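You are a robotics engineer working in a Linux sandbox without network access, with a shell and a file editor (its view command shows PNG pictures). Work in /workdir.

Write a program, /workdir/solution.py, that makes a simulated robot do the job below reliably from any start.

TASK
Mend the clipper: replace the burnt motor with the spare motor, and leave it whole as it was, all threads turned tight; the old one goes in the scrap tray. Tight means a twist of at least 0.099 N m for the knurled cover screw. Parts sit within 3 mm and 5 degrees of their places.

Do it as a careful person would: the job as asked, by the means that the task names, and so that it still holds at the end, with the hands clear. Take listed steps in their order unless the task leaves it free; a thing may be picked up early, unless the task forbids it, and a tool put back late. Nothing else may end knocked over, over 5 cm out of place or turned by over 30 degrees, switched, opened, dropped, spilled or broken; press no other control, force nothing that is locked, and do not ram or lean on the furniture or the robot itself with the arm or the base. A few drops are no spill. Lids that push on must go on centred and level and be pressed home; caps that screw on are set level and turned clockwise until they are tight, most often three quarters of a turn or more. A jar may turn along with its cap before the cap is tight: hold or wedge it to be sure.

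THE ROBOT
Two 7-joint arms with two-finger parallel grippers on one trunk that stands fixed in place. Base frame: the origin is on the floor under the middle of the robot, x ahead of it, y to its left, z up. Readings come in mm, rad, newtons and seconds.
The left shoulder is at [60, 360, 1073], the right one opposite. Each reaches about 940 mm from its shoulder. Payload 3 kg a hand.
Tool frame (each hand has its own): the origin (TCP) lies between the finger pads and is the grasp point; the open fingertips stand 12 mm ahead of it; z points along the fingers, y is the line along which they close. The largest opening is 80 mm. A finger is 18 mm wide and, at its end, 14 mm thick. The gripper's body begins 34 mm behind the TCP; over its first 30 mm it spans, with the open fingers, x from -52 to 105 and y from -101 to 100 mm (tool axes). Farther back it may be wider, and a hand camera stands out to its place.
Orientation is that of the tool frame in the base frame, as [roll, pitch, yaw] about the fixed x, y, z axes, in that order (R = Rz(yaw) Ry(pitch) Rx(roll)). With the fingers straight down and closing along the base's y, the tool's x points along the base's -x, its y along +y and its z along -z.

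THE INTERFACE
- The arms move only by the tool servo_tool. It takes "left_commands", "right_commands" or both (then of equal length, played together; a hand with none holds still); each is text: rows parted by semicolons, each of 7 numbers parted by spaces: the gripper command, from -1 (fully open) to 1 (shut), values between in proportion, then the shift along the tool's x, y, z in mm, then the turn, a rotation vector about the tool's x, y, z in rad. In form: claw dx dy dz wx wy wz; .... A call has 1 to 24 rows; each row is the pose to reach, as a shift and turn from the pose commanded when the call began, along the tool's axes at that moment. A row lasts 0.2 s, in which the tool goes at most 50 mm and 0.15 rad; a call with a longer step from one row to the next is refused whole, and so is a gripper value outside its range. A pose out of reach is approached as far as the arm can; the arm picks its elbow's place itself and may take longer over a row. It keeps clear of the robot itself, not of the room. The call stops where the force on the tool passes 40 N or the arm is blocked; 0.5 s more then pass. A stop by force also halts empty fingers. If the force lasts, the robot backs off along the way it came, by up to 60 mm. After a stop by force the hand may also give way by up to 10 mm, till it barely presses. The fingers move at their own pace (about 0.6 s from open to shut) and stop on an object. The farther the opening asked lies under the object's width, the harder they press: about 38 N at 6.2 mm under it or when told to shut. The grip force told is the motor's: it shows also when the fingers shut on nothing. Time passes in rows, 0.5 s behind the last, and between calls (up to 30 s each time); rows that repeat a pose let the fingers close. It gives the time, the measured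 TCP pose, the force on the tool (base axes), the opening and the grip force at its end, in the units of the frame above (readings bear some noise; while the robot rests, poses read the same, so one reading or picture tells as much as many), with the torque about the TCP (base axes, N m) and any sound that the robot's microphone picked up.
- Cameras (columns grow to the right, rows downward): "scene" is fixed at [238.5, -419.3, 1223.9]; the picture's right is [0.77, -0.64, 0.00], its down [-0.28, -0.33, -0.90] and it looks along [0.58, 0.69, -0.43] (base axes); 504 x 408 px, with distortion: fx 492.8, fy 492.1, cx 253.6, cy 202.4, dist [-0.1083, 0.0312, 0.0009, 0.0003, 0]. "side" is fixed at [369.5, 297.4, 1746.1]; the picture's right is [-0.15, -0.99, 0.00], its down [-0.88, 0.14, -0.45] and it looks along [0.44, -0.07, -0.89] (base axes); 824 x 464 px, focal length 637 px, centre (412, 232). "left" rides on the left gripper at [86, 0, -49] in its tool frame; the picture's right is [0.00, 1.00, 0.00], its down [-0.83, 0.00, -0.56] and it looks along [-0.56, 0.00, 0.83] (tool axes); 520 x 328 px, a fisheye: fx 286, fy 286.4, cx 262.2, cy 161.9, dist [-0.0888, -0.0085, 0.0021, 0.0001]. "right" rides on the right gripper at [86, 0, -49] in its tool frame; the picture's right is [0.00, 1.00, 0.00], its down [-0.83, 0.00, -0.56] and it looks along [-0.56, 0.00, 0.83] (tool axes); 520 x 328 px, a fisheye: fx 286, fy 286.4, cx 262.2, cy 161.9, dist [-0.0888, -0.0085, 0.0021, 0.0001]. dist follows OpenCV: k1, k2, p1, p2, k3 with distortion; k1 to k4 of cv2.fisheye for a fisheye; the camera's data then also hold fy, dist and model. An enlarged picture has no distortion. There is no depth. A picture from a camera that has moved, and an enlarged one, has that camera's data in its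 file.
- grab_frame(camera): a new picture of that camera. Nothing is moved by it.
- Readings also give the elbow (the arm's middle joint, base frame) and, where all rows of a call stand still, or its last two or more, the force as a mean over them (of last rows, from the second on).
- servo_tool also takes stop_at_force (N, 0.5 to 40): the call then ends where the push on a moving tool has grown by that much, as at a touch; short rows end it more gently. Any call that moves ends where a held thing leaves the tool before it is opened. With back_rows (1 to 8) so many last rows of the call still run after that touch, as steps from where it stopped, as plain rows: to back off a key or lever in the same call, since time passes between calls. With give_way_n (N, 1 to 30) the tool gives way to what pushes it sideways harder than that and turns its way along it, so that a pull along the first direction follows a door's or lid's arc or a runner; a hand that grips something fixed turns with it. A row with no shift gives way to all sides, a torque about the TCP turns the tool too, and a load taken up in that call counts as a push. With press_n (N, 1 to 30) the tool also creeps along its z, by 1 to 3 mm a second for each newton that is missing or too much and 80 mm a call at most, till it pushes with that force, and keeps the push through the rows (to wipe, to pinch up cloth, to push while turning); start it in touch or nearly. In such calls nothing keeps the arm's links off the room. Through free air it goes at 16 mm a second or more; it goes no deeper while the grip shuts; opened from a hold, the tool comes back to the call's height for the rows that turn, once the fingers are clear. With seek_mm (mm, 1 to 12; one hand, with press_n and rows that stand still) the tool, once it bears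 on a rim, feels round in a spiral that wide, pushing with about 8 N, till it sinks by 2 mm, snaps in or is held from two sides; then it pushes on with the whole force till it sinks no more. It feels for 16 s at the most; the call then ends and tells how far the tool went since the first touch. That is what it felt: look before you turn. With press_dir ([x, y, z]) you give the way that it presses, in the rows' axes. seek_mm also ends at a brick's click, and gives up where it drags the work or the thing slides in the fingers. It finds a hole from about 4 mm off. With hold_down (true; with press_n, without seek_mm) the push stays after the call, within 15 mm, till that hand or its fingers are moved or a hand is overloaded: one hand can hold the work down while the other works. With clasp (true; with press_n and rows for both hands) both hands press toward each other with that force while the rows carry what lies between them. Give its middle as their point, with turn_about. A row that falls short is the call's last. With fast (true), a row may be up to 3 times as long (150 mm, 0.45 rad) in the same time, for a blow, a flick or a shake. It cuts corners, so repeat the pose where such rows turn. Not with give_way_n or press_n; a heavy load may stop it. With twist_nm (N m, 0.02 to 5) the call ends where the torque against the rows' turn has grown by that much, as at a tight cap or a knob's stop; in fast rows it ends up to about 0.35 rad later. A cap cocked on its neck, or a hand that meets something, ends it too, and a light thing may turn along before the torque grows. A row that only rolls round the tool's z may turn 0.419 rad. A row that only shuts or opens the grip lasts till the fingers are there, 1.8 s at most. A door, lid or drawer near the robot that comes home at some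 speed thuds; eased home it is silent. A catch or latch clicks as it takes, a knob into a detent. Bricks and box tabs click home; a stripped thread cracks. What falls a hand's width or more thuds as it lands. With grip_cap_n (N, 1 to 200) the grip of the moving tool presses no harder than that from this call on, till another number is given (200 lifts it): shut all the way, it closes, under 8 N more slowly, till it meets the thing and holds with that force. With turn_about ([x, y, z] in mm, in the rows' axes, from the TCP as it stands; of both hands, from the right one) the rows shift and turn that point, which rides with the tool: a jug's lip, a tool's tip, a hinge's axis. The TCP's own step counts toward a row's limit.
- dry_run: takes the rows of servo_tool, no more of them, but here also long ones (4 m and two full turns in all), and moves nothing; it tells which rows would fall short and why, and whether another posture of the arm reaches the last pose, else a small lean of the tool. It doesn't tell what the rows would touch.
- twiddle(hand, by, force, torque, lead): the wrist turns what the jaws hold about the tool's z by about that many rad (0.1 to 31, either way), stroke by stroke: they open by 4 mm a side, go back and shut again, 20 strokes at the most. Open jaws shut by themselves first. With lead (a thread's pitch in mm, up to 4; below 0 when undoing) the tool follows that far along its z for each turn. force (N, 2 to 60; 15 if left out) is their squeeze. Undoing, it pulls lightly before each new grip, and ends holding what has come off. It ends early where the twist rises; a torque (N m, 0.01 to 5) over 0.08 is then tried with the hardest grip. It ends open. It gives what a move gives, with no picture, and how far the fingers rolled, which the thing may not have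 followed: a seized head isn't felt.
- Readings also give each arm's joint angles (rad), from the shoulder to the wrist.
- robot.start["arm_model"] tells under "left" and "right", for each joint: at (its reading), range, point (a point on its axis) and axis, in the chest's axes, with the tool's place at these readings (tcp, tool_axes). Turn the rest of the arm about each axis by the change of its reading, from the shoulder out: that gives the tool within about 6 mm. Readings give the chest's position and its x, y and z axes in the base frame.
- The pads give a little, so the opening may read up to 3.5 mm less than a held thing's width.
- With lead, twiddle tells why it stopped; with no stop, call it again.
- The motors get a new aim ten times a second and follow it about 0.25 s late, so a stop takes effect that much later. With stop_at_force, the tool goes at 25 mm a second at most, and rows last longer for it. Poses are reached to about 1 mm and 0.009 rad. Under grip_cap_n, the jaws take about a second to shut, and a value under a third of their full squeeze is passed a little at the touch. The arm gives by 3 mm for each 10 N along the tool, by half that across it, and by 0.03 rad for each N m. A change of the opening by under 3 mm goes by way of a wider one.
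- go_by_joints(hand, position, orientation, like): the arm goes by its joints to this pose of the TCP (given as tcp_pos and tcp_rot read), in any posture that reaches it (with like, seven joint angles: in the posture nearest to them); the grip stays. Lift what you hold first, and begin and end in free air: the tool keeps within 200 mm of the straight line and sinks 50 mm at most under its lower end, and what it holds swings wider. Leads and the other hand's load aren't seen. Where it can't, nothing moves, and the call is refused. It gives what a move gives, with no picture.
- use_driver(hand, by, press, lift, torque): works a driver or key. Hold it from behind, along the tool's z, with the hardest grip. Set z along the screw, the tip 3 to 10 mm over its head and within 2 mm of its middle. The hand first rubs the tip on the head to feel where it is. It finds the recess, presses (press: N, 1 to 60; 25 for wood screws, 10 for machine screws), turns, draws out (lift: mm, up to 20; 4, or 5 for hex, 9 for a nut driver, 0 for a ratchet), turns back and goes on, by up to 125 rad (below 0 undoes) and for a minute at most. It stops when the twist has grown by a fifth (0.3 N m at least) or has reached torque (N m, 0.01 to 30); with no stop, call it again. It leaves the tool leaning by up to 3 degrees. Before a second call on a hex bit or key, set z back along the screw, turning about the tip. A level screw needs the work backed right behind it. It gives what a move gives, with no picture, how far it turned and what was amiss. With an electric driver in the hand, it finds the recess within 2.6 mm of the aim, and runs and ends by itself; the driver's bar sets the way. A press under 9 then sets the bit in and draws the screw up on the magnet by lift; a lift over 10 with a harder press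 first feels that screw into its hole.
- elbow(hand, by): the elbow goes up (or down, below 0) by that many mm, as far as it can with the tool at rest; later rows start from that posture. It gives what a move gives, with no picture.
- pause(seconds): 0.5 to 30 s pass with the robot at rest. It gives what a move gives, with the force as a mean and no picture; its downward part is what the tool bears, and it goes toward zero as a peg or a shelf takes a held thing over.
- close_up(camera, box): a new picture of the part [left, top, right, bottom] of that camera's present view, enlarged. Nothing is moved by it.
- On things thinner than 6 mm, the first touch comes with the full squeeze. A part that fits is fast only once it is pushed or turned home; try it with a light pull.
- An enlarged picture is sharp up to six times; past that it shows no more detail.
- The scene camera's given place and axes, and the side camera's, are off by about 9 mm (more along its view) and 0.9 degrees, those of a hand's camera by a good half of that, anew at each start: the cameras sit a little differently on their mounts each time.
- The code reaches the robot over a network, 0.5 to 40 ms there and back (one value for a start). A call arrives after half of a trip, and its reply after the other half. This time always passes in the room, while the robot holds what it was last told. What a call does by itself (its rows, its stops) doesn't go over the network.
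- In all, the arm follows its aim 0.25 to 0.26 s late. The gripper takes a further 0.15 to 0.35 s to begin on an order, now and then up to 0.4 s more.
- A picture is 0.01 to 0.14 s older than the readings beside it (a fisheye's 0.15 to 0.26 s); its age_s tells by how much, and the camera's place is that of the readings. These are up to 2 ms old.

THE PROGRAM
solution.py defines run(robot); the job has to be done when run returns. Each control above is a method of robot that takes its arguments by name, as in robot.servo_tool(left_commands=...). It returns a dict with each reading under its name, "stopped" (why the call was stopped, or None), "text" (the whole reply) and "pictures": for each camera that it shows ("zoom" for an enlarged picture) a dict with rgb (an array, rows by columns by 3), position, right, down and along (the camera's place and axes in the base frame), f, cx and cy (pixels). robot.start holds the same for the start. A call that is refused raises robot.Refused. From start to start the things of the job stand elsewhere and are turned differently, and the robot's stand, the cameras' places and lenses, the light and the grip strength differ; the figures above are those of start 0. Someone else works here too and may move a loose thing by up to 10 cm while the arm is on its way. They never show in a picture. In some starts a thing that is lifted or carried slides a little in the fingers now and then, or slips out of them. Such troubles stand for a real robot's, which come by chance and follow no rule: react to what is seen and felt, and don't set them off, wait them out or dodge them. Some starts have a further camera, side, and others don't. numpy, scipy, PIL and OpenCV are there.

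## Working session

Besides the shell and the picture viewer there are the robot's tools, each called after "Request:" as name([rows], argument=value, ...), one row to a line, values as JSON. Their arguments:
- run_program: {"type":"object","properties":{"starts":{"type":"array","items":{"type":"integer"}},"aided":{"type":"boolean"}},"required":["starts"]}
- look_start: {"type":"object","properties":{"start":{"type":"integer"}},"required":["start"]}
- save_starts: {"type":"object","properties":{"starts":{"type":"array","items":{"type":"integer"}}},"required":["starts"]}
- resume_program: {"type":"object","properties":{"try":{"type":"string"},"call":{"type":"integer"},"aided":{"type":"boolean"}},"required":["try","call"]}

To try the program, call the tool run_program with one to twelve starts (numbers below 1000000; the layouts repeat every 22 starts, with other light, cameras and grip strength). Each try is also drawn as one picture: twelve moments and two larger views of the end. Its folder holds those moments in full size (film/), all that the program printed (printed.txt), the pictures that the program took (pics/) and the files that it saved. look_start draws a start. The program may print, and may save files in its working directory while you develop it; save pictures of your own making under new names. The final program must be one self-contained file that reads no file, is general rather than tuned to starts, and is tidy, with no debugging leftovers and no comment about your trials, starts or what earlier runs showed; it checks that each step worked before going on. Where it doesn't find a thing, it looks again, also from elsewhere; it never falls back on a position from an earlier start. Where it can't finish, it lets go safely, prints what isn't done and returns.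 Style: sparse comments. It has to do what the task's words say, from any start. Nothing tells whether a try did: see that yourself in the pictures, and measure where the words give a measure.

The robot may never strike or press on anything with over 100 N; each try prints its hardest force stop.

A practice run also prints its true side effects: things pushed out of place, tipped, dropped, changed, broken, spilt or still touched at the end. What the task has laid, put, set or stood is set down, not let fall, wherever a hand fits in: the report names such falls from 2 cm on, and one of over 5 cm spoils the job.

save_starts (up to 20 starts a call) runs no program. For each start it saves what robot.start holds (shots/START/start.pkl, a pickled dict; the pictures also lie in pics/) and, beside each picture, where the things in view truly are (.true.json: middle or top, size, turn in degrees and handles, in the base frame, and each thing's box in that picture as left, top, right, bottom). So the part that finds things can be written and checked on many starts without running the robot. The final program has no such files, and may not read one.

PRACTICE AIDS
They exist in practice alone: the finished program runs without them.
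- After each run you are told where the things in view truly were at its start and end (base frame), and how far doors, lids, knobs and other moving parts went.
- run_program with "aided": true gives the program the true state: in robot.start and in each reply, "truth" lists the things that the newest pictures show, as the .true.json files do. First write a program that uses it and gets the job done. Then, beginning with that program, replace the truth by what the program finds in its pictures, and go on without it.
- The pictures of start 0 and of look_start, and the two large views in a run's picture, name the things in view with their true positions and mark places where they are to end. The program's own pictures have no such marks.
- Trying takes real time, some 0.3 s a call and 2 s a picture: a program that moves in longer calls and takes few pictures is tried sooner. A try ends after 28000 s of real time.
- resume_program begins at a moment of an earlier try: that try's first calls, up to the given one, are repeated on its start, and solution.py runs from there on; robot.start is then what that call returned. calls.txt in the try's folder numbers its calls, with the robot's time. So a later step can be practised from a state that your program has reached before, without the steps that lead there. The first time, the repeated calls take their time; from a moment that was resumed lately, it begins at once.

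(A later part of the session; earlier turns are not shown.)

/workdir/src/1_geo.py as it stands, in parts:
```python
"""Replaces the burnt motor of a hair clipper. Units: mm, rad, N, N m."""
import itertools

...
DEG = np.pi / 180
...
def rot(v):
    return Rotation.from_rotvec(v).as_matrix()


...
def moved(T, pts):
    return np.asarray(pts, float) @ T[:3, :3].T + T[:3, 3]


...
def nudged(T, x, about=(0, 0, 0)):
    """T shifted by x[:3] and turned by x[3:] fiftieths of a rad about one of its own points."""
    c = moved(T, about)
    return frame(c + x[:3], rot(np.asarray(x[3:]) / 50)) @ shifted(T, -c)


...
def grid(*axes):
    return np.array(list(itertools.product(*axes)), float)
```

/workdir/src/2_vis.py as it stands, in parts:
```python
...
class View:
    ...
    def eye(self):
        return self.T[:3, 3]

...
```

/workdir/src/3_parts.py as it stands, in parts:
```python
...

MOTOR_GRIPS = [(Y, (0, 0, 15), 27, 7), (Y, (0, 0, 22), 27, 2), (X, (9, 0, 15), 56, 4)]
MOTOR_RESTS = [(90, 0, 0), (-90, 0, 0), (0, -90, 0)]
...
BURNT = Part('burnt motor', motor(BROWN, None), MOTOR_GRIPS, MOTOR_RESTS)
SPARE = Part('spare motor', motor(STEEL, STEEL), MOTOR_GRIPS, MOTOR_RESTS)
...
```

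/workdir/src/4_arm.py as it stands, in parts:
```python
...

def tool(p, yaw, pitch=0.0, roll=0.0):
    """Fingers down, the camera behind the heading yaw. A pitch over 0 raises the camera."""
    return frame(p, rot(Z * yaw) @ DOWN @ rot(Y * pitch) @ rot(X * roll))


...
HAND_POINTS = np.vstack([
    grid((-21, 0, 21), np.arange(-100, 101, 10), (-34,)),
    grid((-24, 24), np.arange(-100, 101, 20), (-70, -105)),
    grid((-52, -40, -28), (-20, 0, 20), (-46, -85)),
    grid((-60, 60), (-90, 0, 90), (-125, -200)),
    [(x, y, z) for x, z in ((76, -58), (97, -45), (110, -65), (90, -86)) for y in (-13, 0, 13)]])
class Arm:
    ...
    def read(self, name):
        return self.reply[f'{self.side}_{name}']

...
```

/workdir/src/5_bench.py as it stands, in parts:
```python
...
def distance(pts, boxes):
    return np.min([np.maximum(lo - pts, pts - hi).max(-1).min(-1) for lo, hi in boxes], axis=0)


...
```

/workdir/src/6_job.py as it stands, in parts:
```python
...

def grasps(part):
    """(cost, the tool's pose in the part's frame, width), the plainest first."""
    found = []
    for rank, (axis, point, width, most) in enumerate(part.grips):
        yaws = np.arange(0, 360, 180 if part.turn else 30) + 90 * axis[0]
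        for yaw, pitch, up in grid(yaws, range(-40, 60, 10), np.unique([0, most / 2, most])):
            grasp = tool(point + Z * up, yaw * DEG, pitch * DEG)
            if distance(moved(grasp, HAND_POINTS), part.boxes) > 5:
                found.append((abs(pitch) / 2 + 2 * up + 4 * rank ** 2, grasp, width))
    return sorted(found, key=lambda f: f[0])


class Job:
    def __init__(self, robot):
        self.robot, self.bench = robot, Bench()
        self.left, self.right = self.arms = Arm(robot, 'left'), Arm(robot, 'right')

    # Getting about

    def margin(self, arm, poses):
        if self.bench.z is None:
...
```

```bash
cd /workdir; python3 - <<'E'
s=open('src/6_job.py').read()
a=s.index("def grasps(part):"); b=s.index("class Job:")
s=s[:a]+'''@functools.cache
def grasps(part):
    """(cost, the tool's pose in the part's frame, width), the plainest first."""
    found = []
    for rank, (axis, point, width, most) in enumerate(part.grips):
        yaws = np.arange(0, 360, 180 if part.turn else 30) + 90 * axis[0]
        rolls = (0, 7, -7, 14, -14) if part in (BURNT, SPARE) and axis[1] else (0,)
        for yaw, pitch, roll, up in grid(yaws, range(-40, 60, 10), rolls, np.unique([0, most / 2, most])):
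            grasp = nudged(np.eye(4), [0, 0, 0, 50 * roll * DEG, 0, 0], part.middle) @ tool(point + Z * up, yaw * DEG, pitch * DEG)
            if distance(moved(grasp, HAND_POINTS), part.boxes) > 5:
                found.append((abs(pitch) / 2 + abs(roll) + 2 * up + 3 * rank ** 3, grasp, width))
    return sorted(found, key=lambda f: f[0])


'''+s[b:]
open('src/6_job.py','w').write(s)
s=open('src/1_geo.py').read()
s=s.replace("import itertools","import functools\nimport itertools")
open('src/1_geo.py','w').write(s)
s=open('src/3_parts.py').read()
s=s.replace("MOTOR_GRIPS = [(Y, (0, 0, 15), 27, 7),","MOTOR_GRIPS = [(Y, (0, 0, 15), 27, 5),")
s=s.replace("def tool(p, yaw, pitch=0.0, roll=0.0)","def tool(p, yaw, pitch=0.0)")
open('src/3_parts.py','w').write(s)
s=open('src/4_arm.py').read()
s=s.replace("def tool(p, yaw, pitch=0.0, roll=0.0)","def tool(p, yaw, pitch=0.0)").replace(" @ rot(Y * pitch) @ rot(X * roll))"," @ rot(Y * pitch))")
open('src/4_arm.py','w').write(s)
E
python3 mock.py 0 6 8 17 18 19 2>&1 | grep -E "===|motor|short|Stop|Error"|cut -c1-150; ./build.sh src/[0-9]_*.py src/x_log.py
```

```text
=== layout 0
burnt motor  55 left z24 lean 30: [790. 205. 778.] yaw 90 reach 60 hand 11 -> [857.   3. 770.] yaw -203 reach 1 hand 20 2.5s
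burnt motor  5 left z22 lean 0: [790. 205. 776.] yaw -90 reach 50 hand 24 -> [695.   4. 764.] yaw -90 reach 66 hand 34 
burnt motor  43 left z22 lean 40: [695.   4. 764.] yaw 90 reach 105 hand 24 -> [868.  12. 768.] yaw -203 reach 5 hand 13 3.6s
spare motor no plan 0.6s
spare motor  18 right z15 lean 0: [757. -96. 757.] yaw 55 reach 48 hand 47 -> [690.   3. 757.] yaw -60 reach 65 hand 29 
spare motor  5 left z22 lean 0: [690.   3. 764.] yaw -60 reach 69 hand 34 -> [790. 205. 776.] yaw -90 reach 50 hand 24 
=== layout 6
burnt motor  40 left z24 lean 30: [790. 155. 778.] yaw 90 reach 54 hand 11 -> [ 742. -170.  770.] yaw -210 reach 9 hand 20 1.8s
spare motor no plan 0.2s
spare motor  43 right z22 lean 17: [829. -45. 764.] yaw 118 reach 8 hand 11 -> [692.   4. 764.] yaw 89 reach 83 hand 26 2.7s
spare motor  5 left z22 lean 0: [695.   4. 764.] yaw -90 reach 66 hand 30 -> [790. 155. 776.] yaw -90 reach 38 hand 24 
=== layout 8
burnt motor  4 left z22 lean 0: [790. 105. 776.] yaw -90 reach 23 hand 24 -> [706. -58. 768.] yaw -85 reach 25 hand 33 
spare motor no plan 0.0s
spare motor  35 right z22 lean 30: [853. -62. 764.] yaw 49 reach 16 hand 12 -> [684.  63. 764.] yaw 60 reach 107 hand 12 
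spare motor  6 left z22 lean 0: [684.  63. 764.] yaw -120 reach 102 hand 29 -> [790. 105. 776.] yaw -90 reach 23 hand 24 
=== layout 17
burnt motor  44 left z24 lean 30: [840. 205. 778.] yaw 90 reach 11 hand 11 -> [846.   1. 770.] yaw -207 reach 9 hand 20 1.3s
burnt motor  18 left z23 lean 7: [838. 205. 777.] yaw -90 reach 25 hand 22 -> [738. -56. 765.] yaw -90 reach 18 hand 40 
burnt motor  41 left z24 lean 20: [740. -56. 766.] yaw -90 reach 27 hand 13 -> [833.  -3. 770.] yaw -27 reach 0 hand 17 3.0s
spare motor  17 left z23 lean 7: [739.  34. 765.] yaw -186 reach 48 hand 33 -> [838. 205. 777.] yaw -90 reach 25 hand 22 
=== layout 18
burnt motor  4 left z22 lean 0: [740. 105. 776.] yaw -90 reach 69 hand 24 -> [ 674. -115.  768.] yaw -78 reach 19 hand 38 
spare motor no plan 0.1s
spare motor  40 right z22 lean 14: [818. -47. 764.] yaw 90 reach 14 hand 13 -> [626.  -2. 764.] yaw 0 reach 96 hand 30 1.2s
spare motor  7 left z22 lean 0: [626.  -5. 764.] yaw 0 reach 120 hand 32 -> [740. 105. 776.] yaw -90 reach 69 hand 24 
=== layout 19
burnt motor  40 left z24 lean 30: [790. 155. 778.] yaw 90 reach 54 hand 11 -> [ 742. -170.  770.] yaw -210 reach 9 hand 20 1.8s
spare motor no plan 0.1s
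spare motor  62 right z23 lean 24: [841.   2. 765.] yaw 70 reach 1 hand 13 -> [689.   2. 765.] yaw -28 reach 56 hand 18 2.3s
spare motor  6 left z22 lean 0: [687.  -1. 764.] yaw -30 reach 70 hand 29 -> [790. 155. 776.] yaw -90 reach 38 hand 24 
```

Request:
run_program(starts=[0,8,14,17], aided=true)

```text
start 0: the program ran to its end; ended at 1866 s after 1720 calls; force stops 0; side effects: clipper cover is still touched; picture: runs/026_start0/film.png
truly, at the start (base frame, mm): spare motor middle [762.0, -89.0, 752.0], turned 55.0 degrees; clipper cover middle [790.0, 220.0, 778.0], turned -90.0 degrees; knurled cover screw middle [790.0, 234.0, 790.0], turned -90.0 degrees; scrap tray top [876.0, 8.0, 746.0], turned 37.0 degrees; hair clipper body middle [790.0, 205.0, 768.0], turned -90.0 degrees
truly, at the end (base frame, mm): spare motor middle [791.0, 192.0, 766.0], turned -90.0 degrees; drive yoke middle [791.0, 168.0, 769.0], turned -90.0 degrees; clipper cover middle [447.0, 420.0, 1052.0], turned 0.0 degrees; motor clamp middle [791.0, 201.0, 772.0], turned -90.0 degrees; knurled cover screw middle [800.0, 380.0, 758.0], turned 27.0 degrees; burnt motor middle [877.0, 8.0, 756.0], turned -23.0 degrees; scrap tray top [876.0, 8.0, 746.0], turned 37.0 degrees
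[280] burnt motor: the tray was not where it had been
[293] burnt motor: the tray was not where it had been
[306] burnt motor: the tray was not where it had been
[319] burnt motor: the tray was not where it had been
[332] burnt motor: the tray was not where it had been
[345] burnt motor: the tray was not where it had been
[358] burnt motor: the tray was not where it had been
[371] burnt motor: the tray was not where it had been
[635] cover: it does not go down into its place
[748] cover: it does not go down into its place
[866] cover: it does not go down into its place
[995] cover: it does not go down into its place
[1104] cover: it does not go down into its place
[1230] cover: it does not go down into its place
[1339] cover: it does not go down into its place
[1479] cover: it does not go down into its place
[1592] cover: it does not go down into its place
[1719] cover: it does not go down into its place
[1719] Stopped: the cover could not be put in its place. Not done: fit the cover; fit the screw; tighten the screw

start 8: the program ran to its end; ended at 307 s after 189 calls; force stops 0; side effects: none; picture: runs/026_start8/film.png
truly, at the start (base frame, mm): spare motor middle [847.0, -69.0, 752.0], turned -131.0 degrees; clipper cover middle [790.0, 120.0, 778.0], turned -90.0 degrees; knurled cover screw middle [790.0, 134.0, 790.0], turned -90.0 degrees; scrap tray top [707.0, -67.0, 746.0], turned -85.0 degrees; scrap tray middle [707.0, -67.0, 753.0], turned -85.0 degrees; hair clipper body middle [790.0, 105.0, 768.0], turned -90.0 degrees
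truly, at the end (base frame, mm): spare motor middle [847.0, -69.0, 752.0], turned -131.0 degrees; drive yoke middle [790.0, 72.0, 766.0], turned -90.0 degrees; clipper cover middle [695.0, 326.0, 757.0], turned -90.0 degrees; motor clamp middle [791.0, 105.0, 770.0], turned -90.0 degrees; knurled cover screw middle [800.0, 279.0, 758.0], turned 77.0 degrees; burnt motor middle [790.0, 96.0, 764.0], turned -90.0 degrees; scrap tray top [707.0, -67.0, 746.0], turned -85.0 degrees
[155] cover: the fingers met something on their way down
[188] Stopped: no way to carry the clamp was found. Not done: take out the clamp; take out the yoke; put the burnt motor in the scrap tray; fit the spare motor; fit the yoke; fit the clamp; fit the cover; f

start 14: the program ran to its end; ended at 759 s after 519 calls; force stops 0; side effects: none; picture: runs/026_start14/film.png
truly, at the start (base frame, mm): spare motor middle [790.0, -56.0, 752.0], turned -118.0 degrees; clipper cover middle [690.0, 120.0, 778.0], turned -90.0 degrees; knurled cover screw middle [690.0, 134.0, 790.0], turned -90.0 degrees; scrap tray top [650.0, -225.0, 746.0], turned -90.0 degrees; scrap tray middle [650.0, -225.0, 753.0], turned -90.0 degrees; hair clipper body middle [690.0, 105.0, 768.0], turned -90.0 degrees; leaflet middle [811.0, 446.0, 875.0], turned -89.0 degrees; insulating tape middle [870.0, -420.0, 749.0], turned -90.0 degrees
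truly, at the end (base frame, mm): spare motor middle [690.0, 96.0, 764.0], turned -89.0 degrees; clipper cover middle [690.0, 120.0, 778.0], turned -90.0 degrees; knurled cover screw middle [690.0, 134.0, 790.0], turned -6.0 degrees; burnt motor middle [649.0, -226.0, 756.0], turned -75.0 degrees; scrap tray top [650.0, -225.0, 746.0], turned -90.0 degrees; scrap tray middle [650.0, -225.0, 753.0], turned -90.0 degrees; leaflet middle [811.0, 446.0, 875.0], turned -89.0 degrees
[518] The clipper is mended.

start 17: the program ran to its end; ended at 410 s after 320 calls; force stops 0; side effects: none; picture: runs/026_start17/film.png
truly, at the start (base frame, mm): spare motor middle [730.0, 33.0, 752.0], turned 174.0 degrees; clipper cover middle [840.0, 220.0, 778.0], turned -90.0 degrees; knurled cover screw middle [840.0, 234.0, 790.0], turned -90.0 degrees; scrap tray top [854.0, -3.0, 746.0], turned -162.0 degrees; hair clipper body middle [840.0, 205.0, 768.0], turned -90.0 degrees; scrap tray middle [854.0, -3.0, 753.0], turned -162.0 degrees
truly, at the end (base frame, mm): spare motor middle [730.0, 33.0, 752.0], turned 174.0 degrees; clipper cover middle [840.0, 220.0, 778.0], turned -90.0 degrees; knurled cover screw middle [852.0, 378.0, 761.0], turned 35.0 degrees; scrap tray top [854.0, -3.0, 746.0], turned -162.0 degrees
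[238] screw: it does not go down into its place
[319] screw: it slipped from the fingers
[319] Stopped: no way to carry the screw was found. Not done: put the screw in its stand; take off the cover; take out the clamp; take out the yoke; put the burnt motor in the scrap tray; fit the spare moto
```

```bash
cd /workdir; cat > lg <<'E'
#!/bin/sh
# lg run start from to : compact log
sed -e 's/stopped in row [0-9]* (\(left\|right\) hand): the force on the tool changed.*asked[^|]*/touch /; s/stopped in row [0-9]* (\(left\|right\) hand): //; s/  */ /g; s/\[ /[/g; s/ \]/]/g; s/ ([0-9.]*s)//' /workdir/runs/$1_start$2/log.txt | awk -v a=${3:-0} -v b=${4:-99999} '{n=substr($1,2)+0} n>=a && n<=b' | cut -c1-${5:-190}
E
chmod +x lg; ./lg 026 14
```

```text
[10 19] cal 1 0.85 [688.57 108.99 743.11] -89.9 mount [0.06 -0.03 0.05 -0.05 0.03 0.02] true [690.0, 105.0, 768.0] -90.0 tilt 0
[13 24] cal 2 0.84 [689.53 105.47 742.61] -89.7 mount [-1.83 1.97 1.31 0.56 -0.62 -0.31] true [690.0, 105.0, 768.0] -90.0 tilt 0
[16 29] cal 3 0.83 [689.74 105.38 742.15] -89.9 mount [-2.3 1.52 2.07 0.41 -0.47 0.07] true [690.0, 105.0, 768.0] -90.0 tilt 0
[19 35] cal 4 0.80 [689.97 105.06 741.56] -90.0 mount [-2.77 0.64 2.58 0.11 -0.41 0.23] true [690.0, 105.0, 768.0] -90.0 tilt 0
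[22 40] cal 5 0.81 [689.97 104.98 741.6] -90.2 mount [-2.75 0.63 2.53 0.09 -0.46 0.37] true [690.0, 105.0, 768.0] -90.0 tilt 0
[25 45] cal 6 0.82 [689.99 105.05 742.09] -90.1 mount [-2.72 1.17 2.7 0.19 -0.44 0.2] true [690.0, 105.0, 768.0] -90.0 tilt 0
[25 45] hunt screw stand
[29 54] see identify screw stand 0.87 at [700.31 279.82 750.13] yaw 1.1 tilt 0.0 d [2.31 -0.18 0.] pic 29
[29 54] hunt spare motor
[32 64] see identify spare motor 0.81 at [789.75 -55.88 752.09] yaw -117.9 tilt 0.0 d [-1.25 2.62 0.] true [790.0, -56.0, 752.0] -118.0 tilt 0 pic 32
[32 64] hunt scrap tray
[35 74] see identify scrap tray 0.91 at [649.59 -225.21 753.09] yaw 89.8 tilt 0.0 d [1.59 -1.71 0.] true [650.0, -225.0, 753.0] -90.0 tilt 0 pic 35
[41 84] cal 1 0.87 [690. 105.06 742.09] -90.1 mount [1.33 -2.2 -1.23 0.03 0.22 0.31] true [690.0, 105.0, 768.0] -90.0 tilt 0
[44 89] cal 2 0.86 [690. 105.03 742.09] -90.1 mount [0.4 -1.06 -1.62 0.42 0.52 0.88] true [690.0, 105.0, 768.0] -90.0 tilt 0
[47 95] cal 3 0.86 [689.91 104.94 742.09] -90.1 mount [-0.24 -0.99 -1.94 0.48 0.73 0.92] true [690.0, 105.0, 768.0] -90.0 tilt 0
[50 100] cal 4 0.85 [689.83 104.98 742.08] -90.1 mount [-0.67 -2.51 -1.24 -0.05 0.9 0.93] true [690.0, 105.0, 768.0] -90.0 tilt 0
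[50 100] card [723.18 228.51 742.09] [715.5 741.01 742.09]
[50 100] unscrew 
[54 110] see recheck screw 0.95 at [690.07 133.79 790.84] yaw -90.9 tilt 0.0 d [0.01 -0.26 0.] true [690.0, 134.0, 790.0] -90.0 tilt 0 pic 54
[57 113] arc [690.07 133.79 804.59] -70 70
[104 209] load 0.30
[105 210] holds w 14.9 grip 44.7 at [689.8 134. 811.5]
[106 211] plan screw 13: left grasp [0. 0. 24.5] lean 0 yaw -4 goal [700.31 279.82 748.09] -74 spare 148 hand 6
[106 211] put screw stand tcp [700.31 279.82 772.59]
[109 216] see check_grasp screw 0.86 at [699.98 279.99 791.59] yaw -73.9 tilt 0.1 d [0.47 -0.03 1.74] true [700.0, 280.0, 790.0] 57.0 tilt 0 pic 109
[119 225] ! left [701. 279.9 779.2] w 14.9 touch 
[122 228] ! left [700. 278.4 779.5] w 14.9 touch 
[133 236] ! left [700.4 281.2 779.5] w 14.9 touch 
[139 242] ! left [701.3 279.9 779.9] w 14.9 touch 
[143 246] ! left [699.7 280. 772.1] w 14.9 touch 
[147 250] see recheck screw 0.92 at [699.9 279.6 758.84] yaw -74.6 tilt 0.0 d [-0.41 -0.22 0.] true [700.0, 280.0, 758.0] 57.0 tilt 0 pic 147
[147 250] plan cover 3: left grasp [0. 0. 18.] lean 0 yaw -90 goal [590. 310. 742.09] -90 spare 257 hand 25
[147 250] pick left cover
[150 255] see recheck cover 0.63 at [690.07 120.04 777.59] yaw -90.2 tilt 0.0 d [0.04 -0.02 0.] true [690.0, 120.0, 778.0] -90.0 tilt 0 pic 150
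[157 263] holds w 45.1 grip 44.9 at [689.9 120.2 780.6]
[160 267] load 0.52
[161 268] put cover mat tcp [590. 310.16 759.6]
[164 273] see check_grasp cover 0.74 at [588.09 314.7 789.45] yaw -89.8 tilt 0.5 d [-0.02 4.86 2.46] true [588.0, 310.0, 787.0] -90.0 tilt 0 pic 164
[166 277] ! left [589.2 309.5 759.7] w 45.1 touch 
[170 281] see recheck cover 0.54 at [589.46 309.6 756.59] yaw -90.1 tilt 0.0 d [-0.54 -0.4 0.] true [589.0, 310.0, 757.0] -90.0 tilt 0 pic 170
[173 286] see recheck clipper 0.73 at [690.82 120.06 768.63] yaw -90.1 tilt 0.0 d [0.79 0.6 0.] true [690.0, 106.0, 768.0] -90.0 tilt 0 pic 173
[173 286] plan clamp 11: left grasp [0. 0. 24.5] lean 0 yaw -90 goal [605. 445. 742.09] -90 spare 240 hand 31
[173 286] pick left clamp
[176 292] see recheck clamp 0.82 at [690.14 105.21 769.84] yaw -90.0 tilt 0.0 d [-0.64 -0.45 0.] true [690.0, 105.0, 770.0] -90.0 tilt 0 pic 176
[180 297] holds w 33.9 grip 44.8 at [690. 105.1 778.9]
[183 300] ! left [689.9 105. 778.8] w 33.9 | heard pop 
[187 306] ! left [691.1 105.3 784.8] w 33.9 | heard snap 
[188 307] ! left [690.8 106.2 786.4] w 33.9 | heard pop 
[189 308] load 0.25
[190 309] put clamp mat tcp [605. 444.89 766.9]
[193 315] see check_grasp clamp 0.71 at [606.9 441.02 786.04] yaw -90.2 tilt 0.5 d [-0.01 -3.85 -1.3] true [607.0, 445.0, 787.0] -90.0 tilt 0 pic 193
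[195 319] ! left [607. 445.4 766.7] w 33.9 touch 
[199 322] see recheck clamp 0.77 at [606.93 445.78 757.84] yaw -90.3 tilt 0.0 d [1.93 0.78 0.] true [607.0, 446.0, 758.0] -90.0 tilt 0 pic 199
[199 322] plan yoke 11: left grasp [0. 0. 23.] lean 0 yaw -90 goal [590. 175. 742.09] -90 spare 230 hand 14
[199 322] pick left yoke
[202 328] see recheck yoke 0.74 at [690.47 72.4 766.09] yaw -90.3 tilt 0.0 d [-0.23 -0.25 0.] true [690.0, 72.0, 766.0] -90.0 tilt 0 pic 202
[214 339] holds w 25.3 grip 44.4 at [690.1 72.2 777.5]
[217 343] load 0.04
[218 344] put yoke mat tcp [590. 174.79 765.5]
[221 347] see check_grasp yoke 0.92 at [589.94 176.31 786.1] yaw -90.2 tilt 0.3 d [-0. 0.13 1.4] true [590.0, 176.0, 785.0] -90.0 tilt 1 pic 221
[223 351] ! left [591.1 174.8 765.5] w 25.3 touch 
[227 355] see recheck yoke 0.94 at [591. 174.97 754.09] yaw -90.0 tilt 0.0 d [1. -0.03 0.] true [591.0, 175.0, 754.0] -90.0 tilt 0 pic 227
[227 355] plan burnt motor 16: left grasp [0. 0. 23.] lean 20 yaw -75 goal [647.29 -216.5 746.09] -75 spare 22 hand 30
[227 355] pick left burnt motor
[230 359] see recheck burnt motor 0.67 at [690.35 96.47 764.09] yaw -90.0 tilt 0.0 d [-0.4 -0.19 0.] true [691.0, 97.0, 764.0] -90.0 tilt 0 pic 230
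[238 367] holds w 25.0 grip 45.3 at [689.6 104.9 777.8]
[241 371] load 0.34
[242 372] put burnt motor tray tcp [647.43 -217.06 769.8]
[245 377] see check_grasp burnt motor 0.79 at [648.35 -225.12 787.19] yaw -75.4 tilt 0.3 d [-0.03 0.14 1.2] true [648.0, -226.0, 786.0] -75.0 tilt 1 pic 245
[247 378] see recheck scrap tray 0.64 at [649.7 -224.49 753.09] yaw 89.9 tilt 0.0 d [0.11 0.72 0.] true [650.0, -225.0, 753.0] -90.0 tilt 0 pic 247
[249 382] ! left [647.7 -217.2 769.6] w 25.0 touch 
[253 386] see recheck burnt motor 0.82 at [649.05 -226.11 756.09] yaw -74.8 tilt 0.0 d [-0.54 -0.91 0.] true [649.0, -226.0, 756.0] -75.0 tilt 0 pic 253
[256 392] see recheck clipper 0.72 at [691.22 119.57 768.63] yaw -90.2 tilt 0.0 d [0.4 -0.49 0.] true [690.0, 105.0, 768.0] -90.0 tilt 0 pic 256
[256 392] plan spare motor none
[256 392] plan spare motor 16: right grasp [0. 0. 15.] lean 10 yaw 90 goal [590.02 4. 742.09] -90 spare 165 hand 21
[256 392] pick right spare motor
[260 402] see recheck spare motor 0.67 at [789.95 -55.64 752.09] yaw -118.0 tilt 0.0 d [0.2 0.24 0.] true [790.0, -56.0, 752.0] -118.0 tilt 0 pic 260
[272 413] holds w 25.8 grip 44.6 at [794.1 -47.1 757.6]
[273 414] put spare motor between tcp [590.03 4.49 757.6]
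[276 418] see check_grasp spare motor 0.83 at [590.69 -8.15 783.89] yaw -90.1 tilt 0.1 d [-0. -2.16 1.49] true [591.0, -6.0, 783.0] -90.0 tilt 1 pic 276
[278 422] ! right [590.7 3.7 757.7] w 25.8 touch 
[282 426] see recheck spare motor 0.72 at [590.42 -5.87 752.09] yaw -90.2 tilt 0.0 d [0.42 -0.87 0.] true [591.0, -6.0, 752.0] -90.0 tilt 0 pic 282
[282 426] plan spare motor 4: left grasp [0. 0. 22.] lean 0 yaw -90 goal [691.18 105.17 754.09] -90 spare 115 hand 24
[282 426] pick left spare motor
[286 435] see recheck spare motor 0.76 at [590.47 -6.29 752.09] yaw -90.2 tilt 0.0 d [0.06 -0.42 0.] true [591.0, -6.0, 752.0] -90.0 tilt 0 pic 286
[297 446] holds w 25.4 grip 44.7 at [590.2 2.3 764.2]
[298 448] put spare motor seat tcp [691.18 104.76 776.2]
[301 451] see check_grasp spare motor 0.75 at [691.21 96.13 796.] yaw -90.2 tilt 0.5 d [-0. 1. 1.43] true [691.0, 95.0, 794.0] -90.0 tilt 1 pic 301
[303 455] ! left [691.7 104.7 776.3] w 25.4 touch 
[304 457] ! left [692.1 104.5 776.2] w 25.4 touch 
[308 461] see recheck spare motor 0.58 at [692.12 95.86 764.09] yaw -90.3 tilt 0.0 d [0.97 -0.3 0.] true [692.0, 96.0, 764.0] -90.0 tilt 0 pic 308
[311 466] see recheck clipper 0.74 at [691.33 119.93 768.63] yaw -90.1 tilt 0.0 d [0.11 0.37 0.] true [690.0, 106.0, 768.0] -90.0 tilt 0 pic 311
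[311 466] plan yoke 2: left grasp [0. 0. 23.] lean 0 yaw -90 goal [691.24 72.53 754.09] -90 spare 102 hand 36
[311 466] pick left yoke
[314 471] see recheck yoke 0.93 at [591.36 174.85 754.09] yaw -90.0 tilt 0.0 d [0.36 -0.12 0.] true [591.0, 175.0, 754.0] -90.0 tilt 0 pic 314
[325 482] holds w 25.3 grip 45.5 at [591.7 174.5 765.2]
[326 483] put yoke seat tcp [691.24 72.19 777.2]
[329 487] see check_grasp yoke 0.90 at [692.42 73.61 798.1] yaw -90.1 tilt 0.6 d [-0. -0.06 0.61] true [692.0, 74.0, 797.0] -90.0 tilt 0 pic 329
[338 496] ! left [690.9 71.8 780.4] w 25.3 touch 
[349 505] ! left [691.5 71.1 781.2] w 25.3 touch 
[360 514] ! left [691.3 73.1 781.2] w 25.3 touch 
[367 521] ! left [693.2 72.6 782.2] w 25.3 touch 
[370 525] ! left [689.1 72.2 777.] w 25.3 touch 
[371 526] ! left [689.3 72.1 777.] w 25.3 touch 
[375 530] see recheck yoke 0.88 at [689.38 72.48 766.09] yaw -90.2 tilt 0.0 d [-1.86 -0.06 0.] true [689.0, 72.0, 766.0] -90.0 tilt 0 pic 375
[378 535] see recheck clipper 0.73 at [690.42 119.87 768.63] yaw -90.5 tilt 0.0 d [-0.9 -0.06 0.] true [690.0, 106.0, 768.0] -90.0 tilt 0 pic 378
[378 535] plan clamp 3: left grasp [0. 0. 24.5] lean 0 yaw -91 goal [690.29 105.47 754.09] -91 spare 116 hand 26
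[378 535] pick left clamp
[381 541] see recheck clamp 0.77 at [606.83 445.39 757.84] yaw -90.2 tilt 0.0 d [-0.1 -0.39 0.] true [607.0, 446.0, 758.0] -90.0 tilt 0 pic 381
[393 552] holds w 33.7 grip 44.9 at [606.4 446.5 766.5]
[394 554] put clamp seat tcp [690.3 106.58 778.5]
[397 559] see check_grasp clamp 0.63 at [690.05 104.47 799.6] yaw -90.7 tilt 0.4 d [-0.03 -1.99 0.25] true [690.0, 107.0, 800.0] -91.0 tilt 0 pic 397
[401 564] ! left [690.2 106.1 778.3] w 33.9 touch | heard snap 
[402 566] ! left [690.2 106.1 778.3] w 33.9 touch 
[406 569] see recheck clamp 0.79 at [690.25 105.16 769.84] yaw -90.2 tilt 0.0 d [-0.04 -0.31 0.] true [690.0, 105.0, 770.0] -90.0 tilt 0 pic 406
[409 574] see recheck clipper 0.73 at [691.19 119.88 768.63] yaw -90.3 tilt 0.0 d [0.76 0.01 0.] true [690.0, 106.0, 768.0] -90.0 tilt 0 pic 409
[409 574] plan cover 2: left grasp [0. 0. 18.] lean 0 yaw -90 goal [691.19 120.48 763.09] -90 spare 121 hand 29
[409 574] pick left cover
[412 580] see recheck cover 0.57 at [589.54 309.46 756.59] yaw -90.1 tilt 0.0 d [0.08 -0.14 0.] true [589.0, 310.0, 757.0] -90.0 tilt 0 pic 412
[424 592] holds w 45.2 grip 45.3 at [588.8 309.5 760.2]
[425 593] put cover seat tcp [691.19 120.52 781.2]
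[428 598] see check_grasp cover 0.53 at [690.21 121.54 809.31] yaw -90.1 tilt 0.4 d [-0.01 0.57 2.11] true [690.0, 121.0, 807.0] -90.0 tilt 0 pic 428
[431 602] ! left [690.7 120.2 781.1] w 45.2 touch 
[432 604] ! left [690.7 120.2 781.1] w 45.2 touch 
[436 608] see recheck cover 0.63 at [691.02 120.59 777.59] yaw -90.3 tilt 0.0 d [-0.17 0.11 0.] true [691.0, 121.0, 778.0] -90.0 tilt 0 pic 436
[436 608] plan screw 7: left grasp [0. 0. 24.5] lean 10 yaw -60 goal [691.25 134.48 784.39] -120 spare 153 hand 22
[436 608] pick left screw
[439 613] see recheck screw 0.94 at [699.48 279.68 758.84] yaw -74.7 tilt 0.0 d [-0.42 0.08 0.] true [700.0, 280.0, 758.0] 57.0 tilt 0 pic 439
[446 621] holds w 14.4 grip 45.1 at [699.8 279.5 772.6]
[447 622] put screw seat tcp [691.26 134.47 808.84]
[450 626] see check_grasp screw 0.82 at [691.2 134.67 825.44] yaw -120.3 tilt 0.1 d [0.09 -0.17 1.04] true [691.0, 134.0, 824.0] 12.0 tilt 0 pic 450
[460 636] ! left [690.7 134.6 808.8] w 14.3 touch 
[464 640] see recheck screw 0.91 at [690.45 134.24 795.14] yaw -118.1 tilt 0.0 d [-0.8 -0.24 0.] true [691.0, 134.0, 795.0] 12.0 tilt 0 pic 464
[464 640] tighten 
[467 644] see recheck screw 0.94 at [690.41 134.47 795.14] yaw -118.4 tilt 0.0 d [-0.05 0.23 0.] true [691.0, 134.0, 795.0] 12.0 tilt 0 pic 467
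[470 648] arc [690.41 134.47 808.89] -70 70
[512 736] ! left [690.3 134. 804.9] w 14.8 the torque grew by the amount asked; the commanded pose is now the measured one 
[516 753] ! left [690.4 134.1 804.9] w 25.0 the twist at the wrist rose to the torque asked for 0.192
[518 756] PRINT The clipper is mended.
[519 759] end
```

```bash
cd /workdir; ./lg 026 8 24 | grep -v "cal [123]"; echo; ./lg 026 17 50 | grep -v "cal [123]" | head -50
```

```text
[25 48] cal 6 0.81 [790.25 105.2 741.78] -89.9 mount [-2.3 -1.48 8.84 -0.41 0.12 0.26] true [790.0, 105.0, 768.0] -90.0 tilt 0
[25 48] hunt screw stand
[29 57] see identify screw stand 0.90 at [800.16 280.14 749.82] yaw 1.3 tilt 0.0 d [-0.34 0.14 0.] pic 29
[29 57] hunt spare motor
[32 66] see identify spare motor 0.79 at [847.97 -69.01 751.78] yaw -130.5 tilt 0.0 d [-3.03 -1.01 0.] true [847.0, -69.0, 752.0] -131.0 tilt 0 pic 32
[32 66] hunt scrap tray
[35 75] see identify scrap tray 0.84 at [706.92 -67.03 752.78] yaw 94.8 tilt 0.0 d [-1.58 0.97 0.] true [707.0, -67.0, 753.0] -85.0 tilt 0 pic 35
[50 101] cal 4 0.82 [790.22 105.21 741.77] -89.9 mount [0.76 3.45 3.54 0.63 -0.03 0.72] true [790.0, 105.0, 768.0] -90.0 tilt 0
[50 101] card [848. 113.37 741.78] [851.9 503.36 741.78]
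[50 101] unscrew 
[54 111] see recheck screw 0.95 at [790.03 133.97 790.53] yaw -91.8 tilt 0.0 d [-0.18 -0.22 0.] true [790.0, 134.0, 790.0] -90.0 tilt 0 pic 54
[60 117] arc [790.03 133.97 804.28] -50 50
[130 235] load 0.26
[131 236] holds w 14.6 grip 41.2 at [790.6 134.4 811.]
[132 237] plan screw 1: left grasp [0. 0. 24.5] lean 0 yaw -24 goal [800.16 280.14 747.78] -74 spare 50 hand 16
[132 237] put screw stand tcp [800.16 280.14 772.28]
[135 242] see check_grasp screw 0.81 at [798.3 281.62 790.73] yaw -73.7 tilt 0.5 d [-0.24 0.09 2.08] true [799.0, 282.0, 790.0] 77.0 tilt 0 pic 135
[140 248] ! left [800. 279.6 771.7] w 14.6 touch 
[144 251] see recheck screw 0.93 at [801. 279.5 758.53] yaw -73.2 tilt 0.0 d [0.83 -0.64 0.] true [800.0, 279.0, 758.0] 77.0 tilt 0 pic 144
[144 251] plan cover 38: left grasp [0. 0. 19.] lean 0 yaw -90 goal [695. 325. 741.78] -90 spare 156 hand 26
[144 251] pick left cover
[147 257] see recheck cover 0.61 at [790.97 120.74 777.28] yaw -90.3 tilt 0.0 d [0.75 0.54 0.] true [791.0, 120.0, 778.0] -90.0 tilt 0 pic 147
[154 264] ! left [791.4 120.7 789.8] w 61.5 touch 
[155 265] PRINT cover: the fingers met something on their way down
[155 265] plan cover 40: left grasp [0. 0. 18.] lean 10 yaw -90 goal [695. 325. 741.78] -90 spare 153 hand 21
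[155 265] pick left cover
[158 268] see recheck cover 0.65 at [790.96 120.04 777.28] yaw -90.0 tilt 0.0 d [-0.02 -0.7 0.] true [791.0, 120.0, 778.0] -90.0 tilt 0 pic 158
[172 281] holds w 45.2 grip 41.1 at [790.8 119.8 781.7]
[175 284] load 0.18
[176 286] put cover mat tcp [695. 324.76 760.7]
[179 290] see check_grasp cover 0.67 at [695.69 325.47 789.69] yaw -89.8 tilt 0.4 d [0.02 -0.47 2.61] true [696.0, 326.0, 788.0] -90.0 tilt 0 pic 179
[181 294] ! left [695. 325.1 760.9] w 45.2 touch 
[185 298] see recheck cover 0.57 at [695.31 325.11 756.28] yaw -89.8 tilt 0.0 d [0.31 0.11 0.] true [695.0, 326.0, 757.0] -90.0 tilt 0 pic 185
[188 303] see recheck clipper 0.68 at [791.2 119.87 768.32] yaw -89.7 tilt 0.0 d [0.96 0.27 0.] true [791.0, 106.0, 768.0] -90.0 tilt 0 pic 188
[188 303] plan clamp none
[188 303] PRINT Stopped: no way to carry the clamp was found. Not done: take out the clamp; take out the yoke; put the burnt motor in the scrap tray; fit the spare motor; fit the yoke; fit t
[189 307] end

[53 111] cal 4 0.81 [839.78 204.05 741.69] -90.1 mount [-2.41 -1.97 -11.86 -0.07 0.8 1.04] true [840.0, 205.0, 768.0] -90.0 tilt 0
[53 111] card [899.75 335.38 741.76] [900.91 567.7 741.76]
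[53 111] unscrew 
[57 122] see recheck screw 0.94 at [839.92 233.1 790.51] yaw -90.4 tilt 0.0 d [0.09 -0.45 0.] true [840.0, 234.0, 790.0] -90.0 tilt 0 pic 57
[60 125] arc [839.92 233.1 804.26] -70 70
[110 223] load 0.35
[111 224] holds w 15.0 grip 49.2 at [839.5 233.4 812.3]
[112 225] plan screw 10: left grasp [0. 0. 24.5] lean 0 yaw -22 goal [849.95 379.31 747.76] -92 spare 6 hand 16
[112 225] put screw stand tcp [849.95 379.31 772.26]
[115 230] see check_grasp screw 0.61 at [851.23 379.6 789.14] yaw -91.9 tilt 0.5 d [-0.08 0.04 2.39] true [852.0, 379.0, 788.0] 37.0 tilt 0 pic 115
[125 239] ! left [850.3 379.7 778.8] w 15.0 touch 
[135 247] ! left [849.1 378.1 779.9] w 15.0 touch 
[139 251] ! left [849.7 380.3 777.6] w 15.0 touch 
[148 259] ! left [850.8 379.8 780.6] w 15.0 touch 
[155 265] ! left [849.2 379.3 778.2] w 15.0 touch 
[166 274] ! left [850.5 376.5 781.1] w 15.0 touch 
[177 283] ! left [850.8 382. 780.1] w 15.0 touch 
[188 292] ! left [851.5 378.1 781.3] w 15.0 touch 
[199 300] ! left [851.3 381.2 781.4] w 15.0 touch 
[210 309] ! left [848.4 380.5 776.6] w 15.0 touch 
[221 318] ! left [849.3 379.2 778.9] w 15.0 touch 
[232 327] ! left [850. 376.3 781.3] w 15.0 touch 
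[236 331] ! left [850.1 381.4 779.3] w 15.0 touch 
[238 332] PRINT screw: it does not go down into its place
[238 332] plan screw 10: left grasp [0. 0. 24.5] lean 0 yaw -22 goal [849.95 379.31 747.76] -92 spare 6 hand 16
[238 332] put screw stand tcp [849.95 379.31 772.26]
[241 335] see check_grasp screw 0.66 at [850.7 379.07 790.14] yaw -92.1 tilt 0.4 d [0.62 -0.25 1.99] true [851.0, 379.0, 789.0] 37.0 tilt 0 pic 241
[251 344] ! left [849.6 379.6 777.8] w 15.0 touch 
[262 353] ! left [849.5 379.4 778.1] w 15.0 touch 
[273 362] ! left [850.4 380.3 778.8] w 15.0 touch 
[284 371] ! left [851.2 379.9 780.2] w 15.0 touch 
[292 378] ! left [848.8 379.9 776.4] w 15.0 touch 
[297 383] ! left [850. 376.7 781.2] w 15.0 touch 
[308 392] ! left [850.1 381. 778.7] w 15.0 touch 
[311 394] ! left [852.4 378.1 786.1] w 0.0 the held thing left the tool; the commanded pose is now the measured one 
[312 395] ! left [852.6 378.4 786.1] w 0.0 touch 
[313 397] hunt screw
[319 405] see identify screw 0.71 at [861.65 377.29 749.71] yaw -20.7 tilt 90.0 d [3.15 2.29 -2.3] true [852.0, 378.0, 761.0] 35.0 tilt 25 pic 319
[319 405] PRINT screw: it slipped from the fingers
[319 405] plan screw none
[319 405] plan screw none
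[319 405] PRINT Stopped: no way to carry the screw was found. Not done: put the screw in its stand; take off the cover; take out the clamp; take out the yoke; put the burnt motor in the scra
[320 410] end
```

```bash
cd /workdir; ./lg 026 0 100 282 | grep -v "cal [123]" | grep -E "!|screw|tray"; ./lg 026 0 372 560 | grep -v -E "plan|pick"
```

```text
[119 229] plan screw 0: left grasp [0. 0. 24.5] lean 0 yaw -34 goal [799.94 379.66 747.96] -104 spare 55 hand 13
[119 229] put screw stand tcp [799.94 379.66 772.46]
[122 235] see check_grasp screw 0.87 at [799.15 380.91 786.38] yaw -104.3 tilt 0.4 d [-0.79 0.53 0.73] true [800.0, 381.0, 785.0] 27.0 tilt 1 pic 122
[132 245] ! left [800.2 379.3 772.7] w 14.6 touch 
[136 248] see recheck screw 0.93 at [799.19 380. 758.71] yaw -102.4 tilt 0.0 d [-0.76 0.34 0.] true [800.0, 380.0, 758.0] 27.0 tilt 0 pic 136
[156 276] ! left [695. 429.1 760.3] w 45.1 touch 
[180 304] ! left [788.9 204.3 778.] w 34.0 | heard pop 
[193 322] ! left [696.1 278.7 766.2] w 34.0 touch 
[222 356] ! left [769.4 444.5 767.4] w 25.4 touch 
[248 389] ! left [694.9 4. 763.8] w 25.5 touch 
[266 416] put burnt motor tray tcp [867. 11.05 767.9]
[273 430] see recheck scrap tray 0.47 at [876.51 8.08 752.96] yaw 37.5 tilt 0.0 d [1.11 0.51 0.] true [876.0, 8.0, 753.0] 37.0 tilt 0 pic 273
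[273 430] hunt scrap tray
[280 441] see identify scrap tray 0.74 at [875.24 7.6 752.96] yaw 37.5 tilt 0.0 d [-0.26 -0.4 0.] true [876.0, 8.0, 753.0] 37.0 tilt 0 pic 280
[280 441] PRINT burnt motor: the tray was not where it had been
[280 441] put burnt motor tray tcp [866.84 11.09 767.9]
[375 617] see check_grasp burnt motor 0.71 at [877.61 8.45 789.2] yaw -22.5 tilt 1.2 d [0.2 -0.09 0.94] true [878.0, 8.0, 787.0] -22.0 tilt 5 pic 375
[377 618] see recheck scrap tray 0.50 at [874.97 10.07 752.96] yaw 37.5 tilt 0.0 d [-0.61 2.57 0.] true [876.0, 8.0, 753.0] 37.0 tilt 0 pic 377
[379 622] ! left [868.5 11.9 770.] w 25.3 touch 
[383 626] see recheck burnt motor 0.82 at [876.77 8.43 755.96] yaw -22.8 tilt 0.0 d [1.19 0.93 0.] true [877.0, 8.0, 756.0] -23.0 tilt 0 pic 383
[387 636] see recheck clipper 0.73 at [790.25 218.56 768.5] yaw -89.9 tilt 0.0 d [-0.36 -0.64 0.] true [790.0, 205.0, 768.0] -90.0 tilt 0 pic 387
[391 646] see recheck spare motor 0.70 at [762.75 -89.04 751.96] yaw 55.4 tilt 0.0 d [0.03 0.65 0.] true [762.0, -89.0, 752.0] 55.0 tilt 0 pic 391
[400 655] holds w 25.7 grip 37.5 at [757.9 -96.1 756.4]
[401 656] put spare motor between tcp [690.71 2.41 756.4]
[404 662] see check_grasp spare motor 0.80 at [695.3 -5.88 782.95] yaw -60.1 tilt 0.7 d [-0.26 0.45 1.99] true [695.0, -6.0, 781.0] -60.0 tilt 1 pic 404
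[406 666] ! right [691.3 0.9 756.3] w 25.7 touch 
[410 670] see recheck spare motor 0.71 at [696.16 -7.12 751.96] yaw -59.9 tilt 0.0 d [1.16 -2.12 0.] true [696.0, -6.0, 752.0] -60.0 tilt 0 pic 410
[414 679] see recheck spare motor 0.78 at [695.7 -7.13 751.96] yaw -59.9 tilt 0.0 d [-0.46 -0.01 0.] true [696.0, -6.0, 752.0] -60.0 tilt 0 pic 414
[423 688] holds w 25.4 grip 38.1 at [691. 0.6 764.1]
[424 690] put spare motor seat tcp [790.27 204.2 776.1]
[427 694] see check_grasp spare motor 0.74 at [790.53 198.38 795.2] yaw -89.9 tilt 0.3 d [-0. 1.56 1.51] true [791.0, 197.0, 794.0] -90.0 tilt 0 pic 427
[433 701] ! left [790.4 203.8 776.4] w 25.4 touch 
[434 702] ! left [790.9 203.5 776.4] w 25.4 touch 
[438 706] see recheck spare motor 0.56 at [790.02 194.05 763.96] yaw -89.7 tilt 0.0 d [-0.26 -1.1 0.] true [790.0, 194.0, 764.0] -90.0 tilt 0 pic 438
[441 712] see recheck clipper 0.76 at [790.06 218.71 768.5] yaw -90.0 tilt 0.0 d [-0.19 0.15 0.] true [790.0, 204.0, 768.0] -90.0 tilt 0 pic 441
[444 717] see recheck yoke 0.94 at [769.08 444.48 753.96] yaw -89.7 tilt 0.0 d [-0.12 0.01 0.] true [769.0, 445.0, 754.0] -90.0 tilt 0 pic 444
[456 729] holds w 25.6 grip 38.0 at [769.5 444.3 765.1]
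[457 730] put yoke seat tcp [790.06 171.13 777.1]
[460 735] see check_grasp yoke 0.93 at [789.85 171.03 795.82] yaw -90.3 tilt 0.3 d [0.01 0.57 -0.74] true [790.0, 170.0, 795.0] -90.0 tilt 0 pic 460
[470 745] ! left [789.5 171.8 778.8] w 25.5 touch 
[471 747] ! left [789.9 171.7 778.8] w 25.5 touch 
[475 750] see recheck yoke 0.91 at [789.82 171.9 765.96] yaw -90.2 tilt 0.0 d [-0.24 0.59 0.] true [790.0, 172.0, 766.0] -90.0 tilt 0 pic 475
[478 756] see recheck clipper 0.75 at [790.24 218.92 768.5] yaw -89.9 tilt 0.0 d [0.18 0.21 0.] true [790.0, 205.0, 768.0] -90.0 tilt 0 pic 478
[481 761] see recheck clamp 0.76 at [695.97 278.78 757.71] yaw -89.9 tilt 0.0 d [0.35 -0.1 0.] true [696.0, 279.0, 758.0] -90.0 tilt 0 pic 481
[485 767] holds w 34.2 grip 38.1 at [695.6 279. 766.5]
[486 768] put clamp seat tcp [790.25 204.74 778.5]
[489 772] see check_grasp clamp 0.74 at [790.31 203.92 802.05] yaw -89.9 tilt 1.5 d [-0. -0.09 1.14] true [790.0, 204.0, 801.0] -90.0 tilt 0 pic 489
[496 780] ! left [789.6 205.6 778.2] w 34.2 touch | heard snap 
[497 781] ! left [790.2 205.4 778.2] w 34.2 touch 
[501 785] see recheck clamp 0.80 at [790.09 205.13 769.71] yaw -89.9 tilt 0.0 d [-0.16 0.61 0.] true [790.0, 205.0, 770.0] -90.0 tilt 0 pic 501
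[504 790] see recheck clipper 0.72 at [790.79 219.74 768.5] yaw -89.9 tilt 0.0 d [0.54 0.83 0.] true [790.0, 206.0, 768.0] -90.0 tilt 0 pic 504
[507 796] see recheck cover 0.52 at [694.36 428.96 756.46] yaw -89.7 tilt 0.0 d [-0.27 0.13 0.] true [695.0, 429.0, 757.0] -90.0 tilt 0 pic 507
[519 808] holds w 45.2 grip 38.1 at [694.5 428.4 760.]
[520 809] put cover seat tcp [790.79 219.78 781.]
[523 814] see check_grasp cover 0.66 at [791.49 226.51 806.54] yaw -89.9 tilt 0.4 d [-0.01 4.34 -1.23] true [791.0, 222.0, 805.0] -90.0 tilt 0 pic 523
[533 823] ! left [790.1 218.9 784.4] w 44.7 touch 
[544 834] ! left [790.6 217.8 784.6] w 44.7 touch 
[552 841] ! left [790.9 221.3 790.1] w 44.7 touch 
[557 845] ! left [792.6 219.3 790.5] w 44.7 touch 
```

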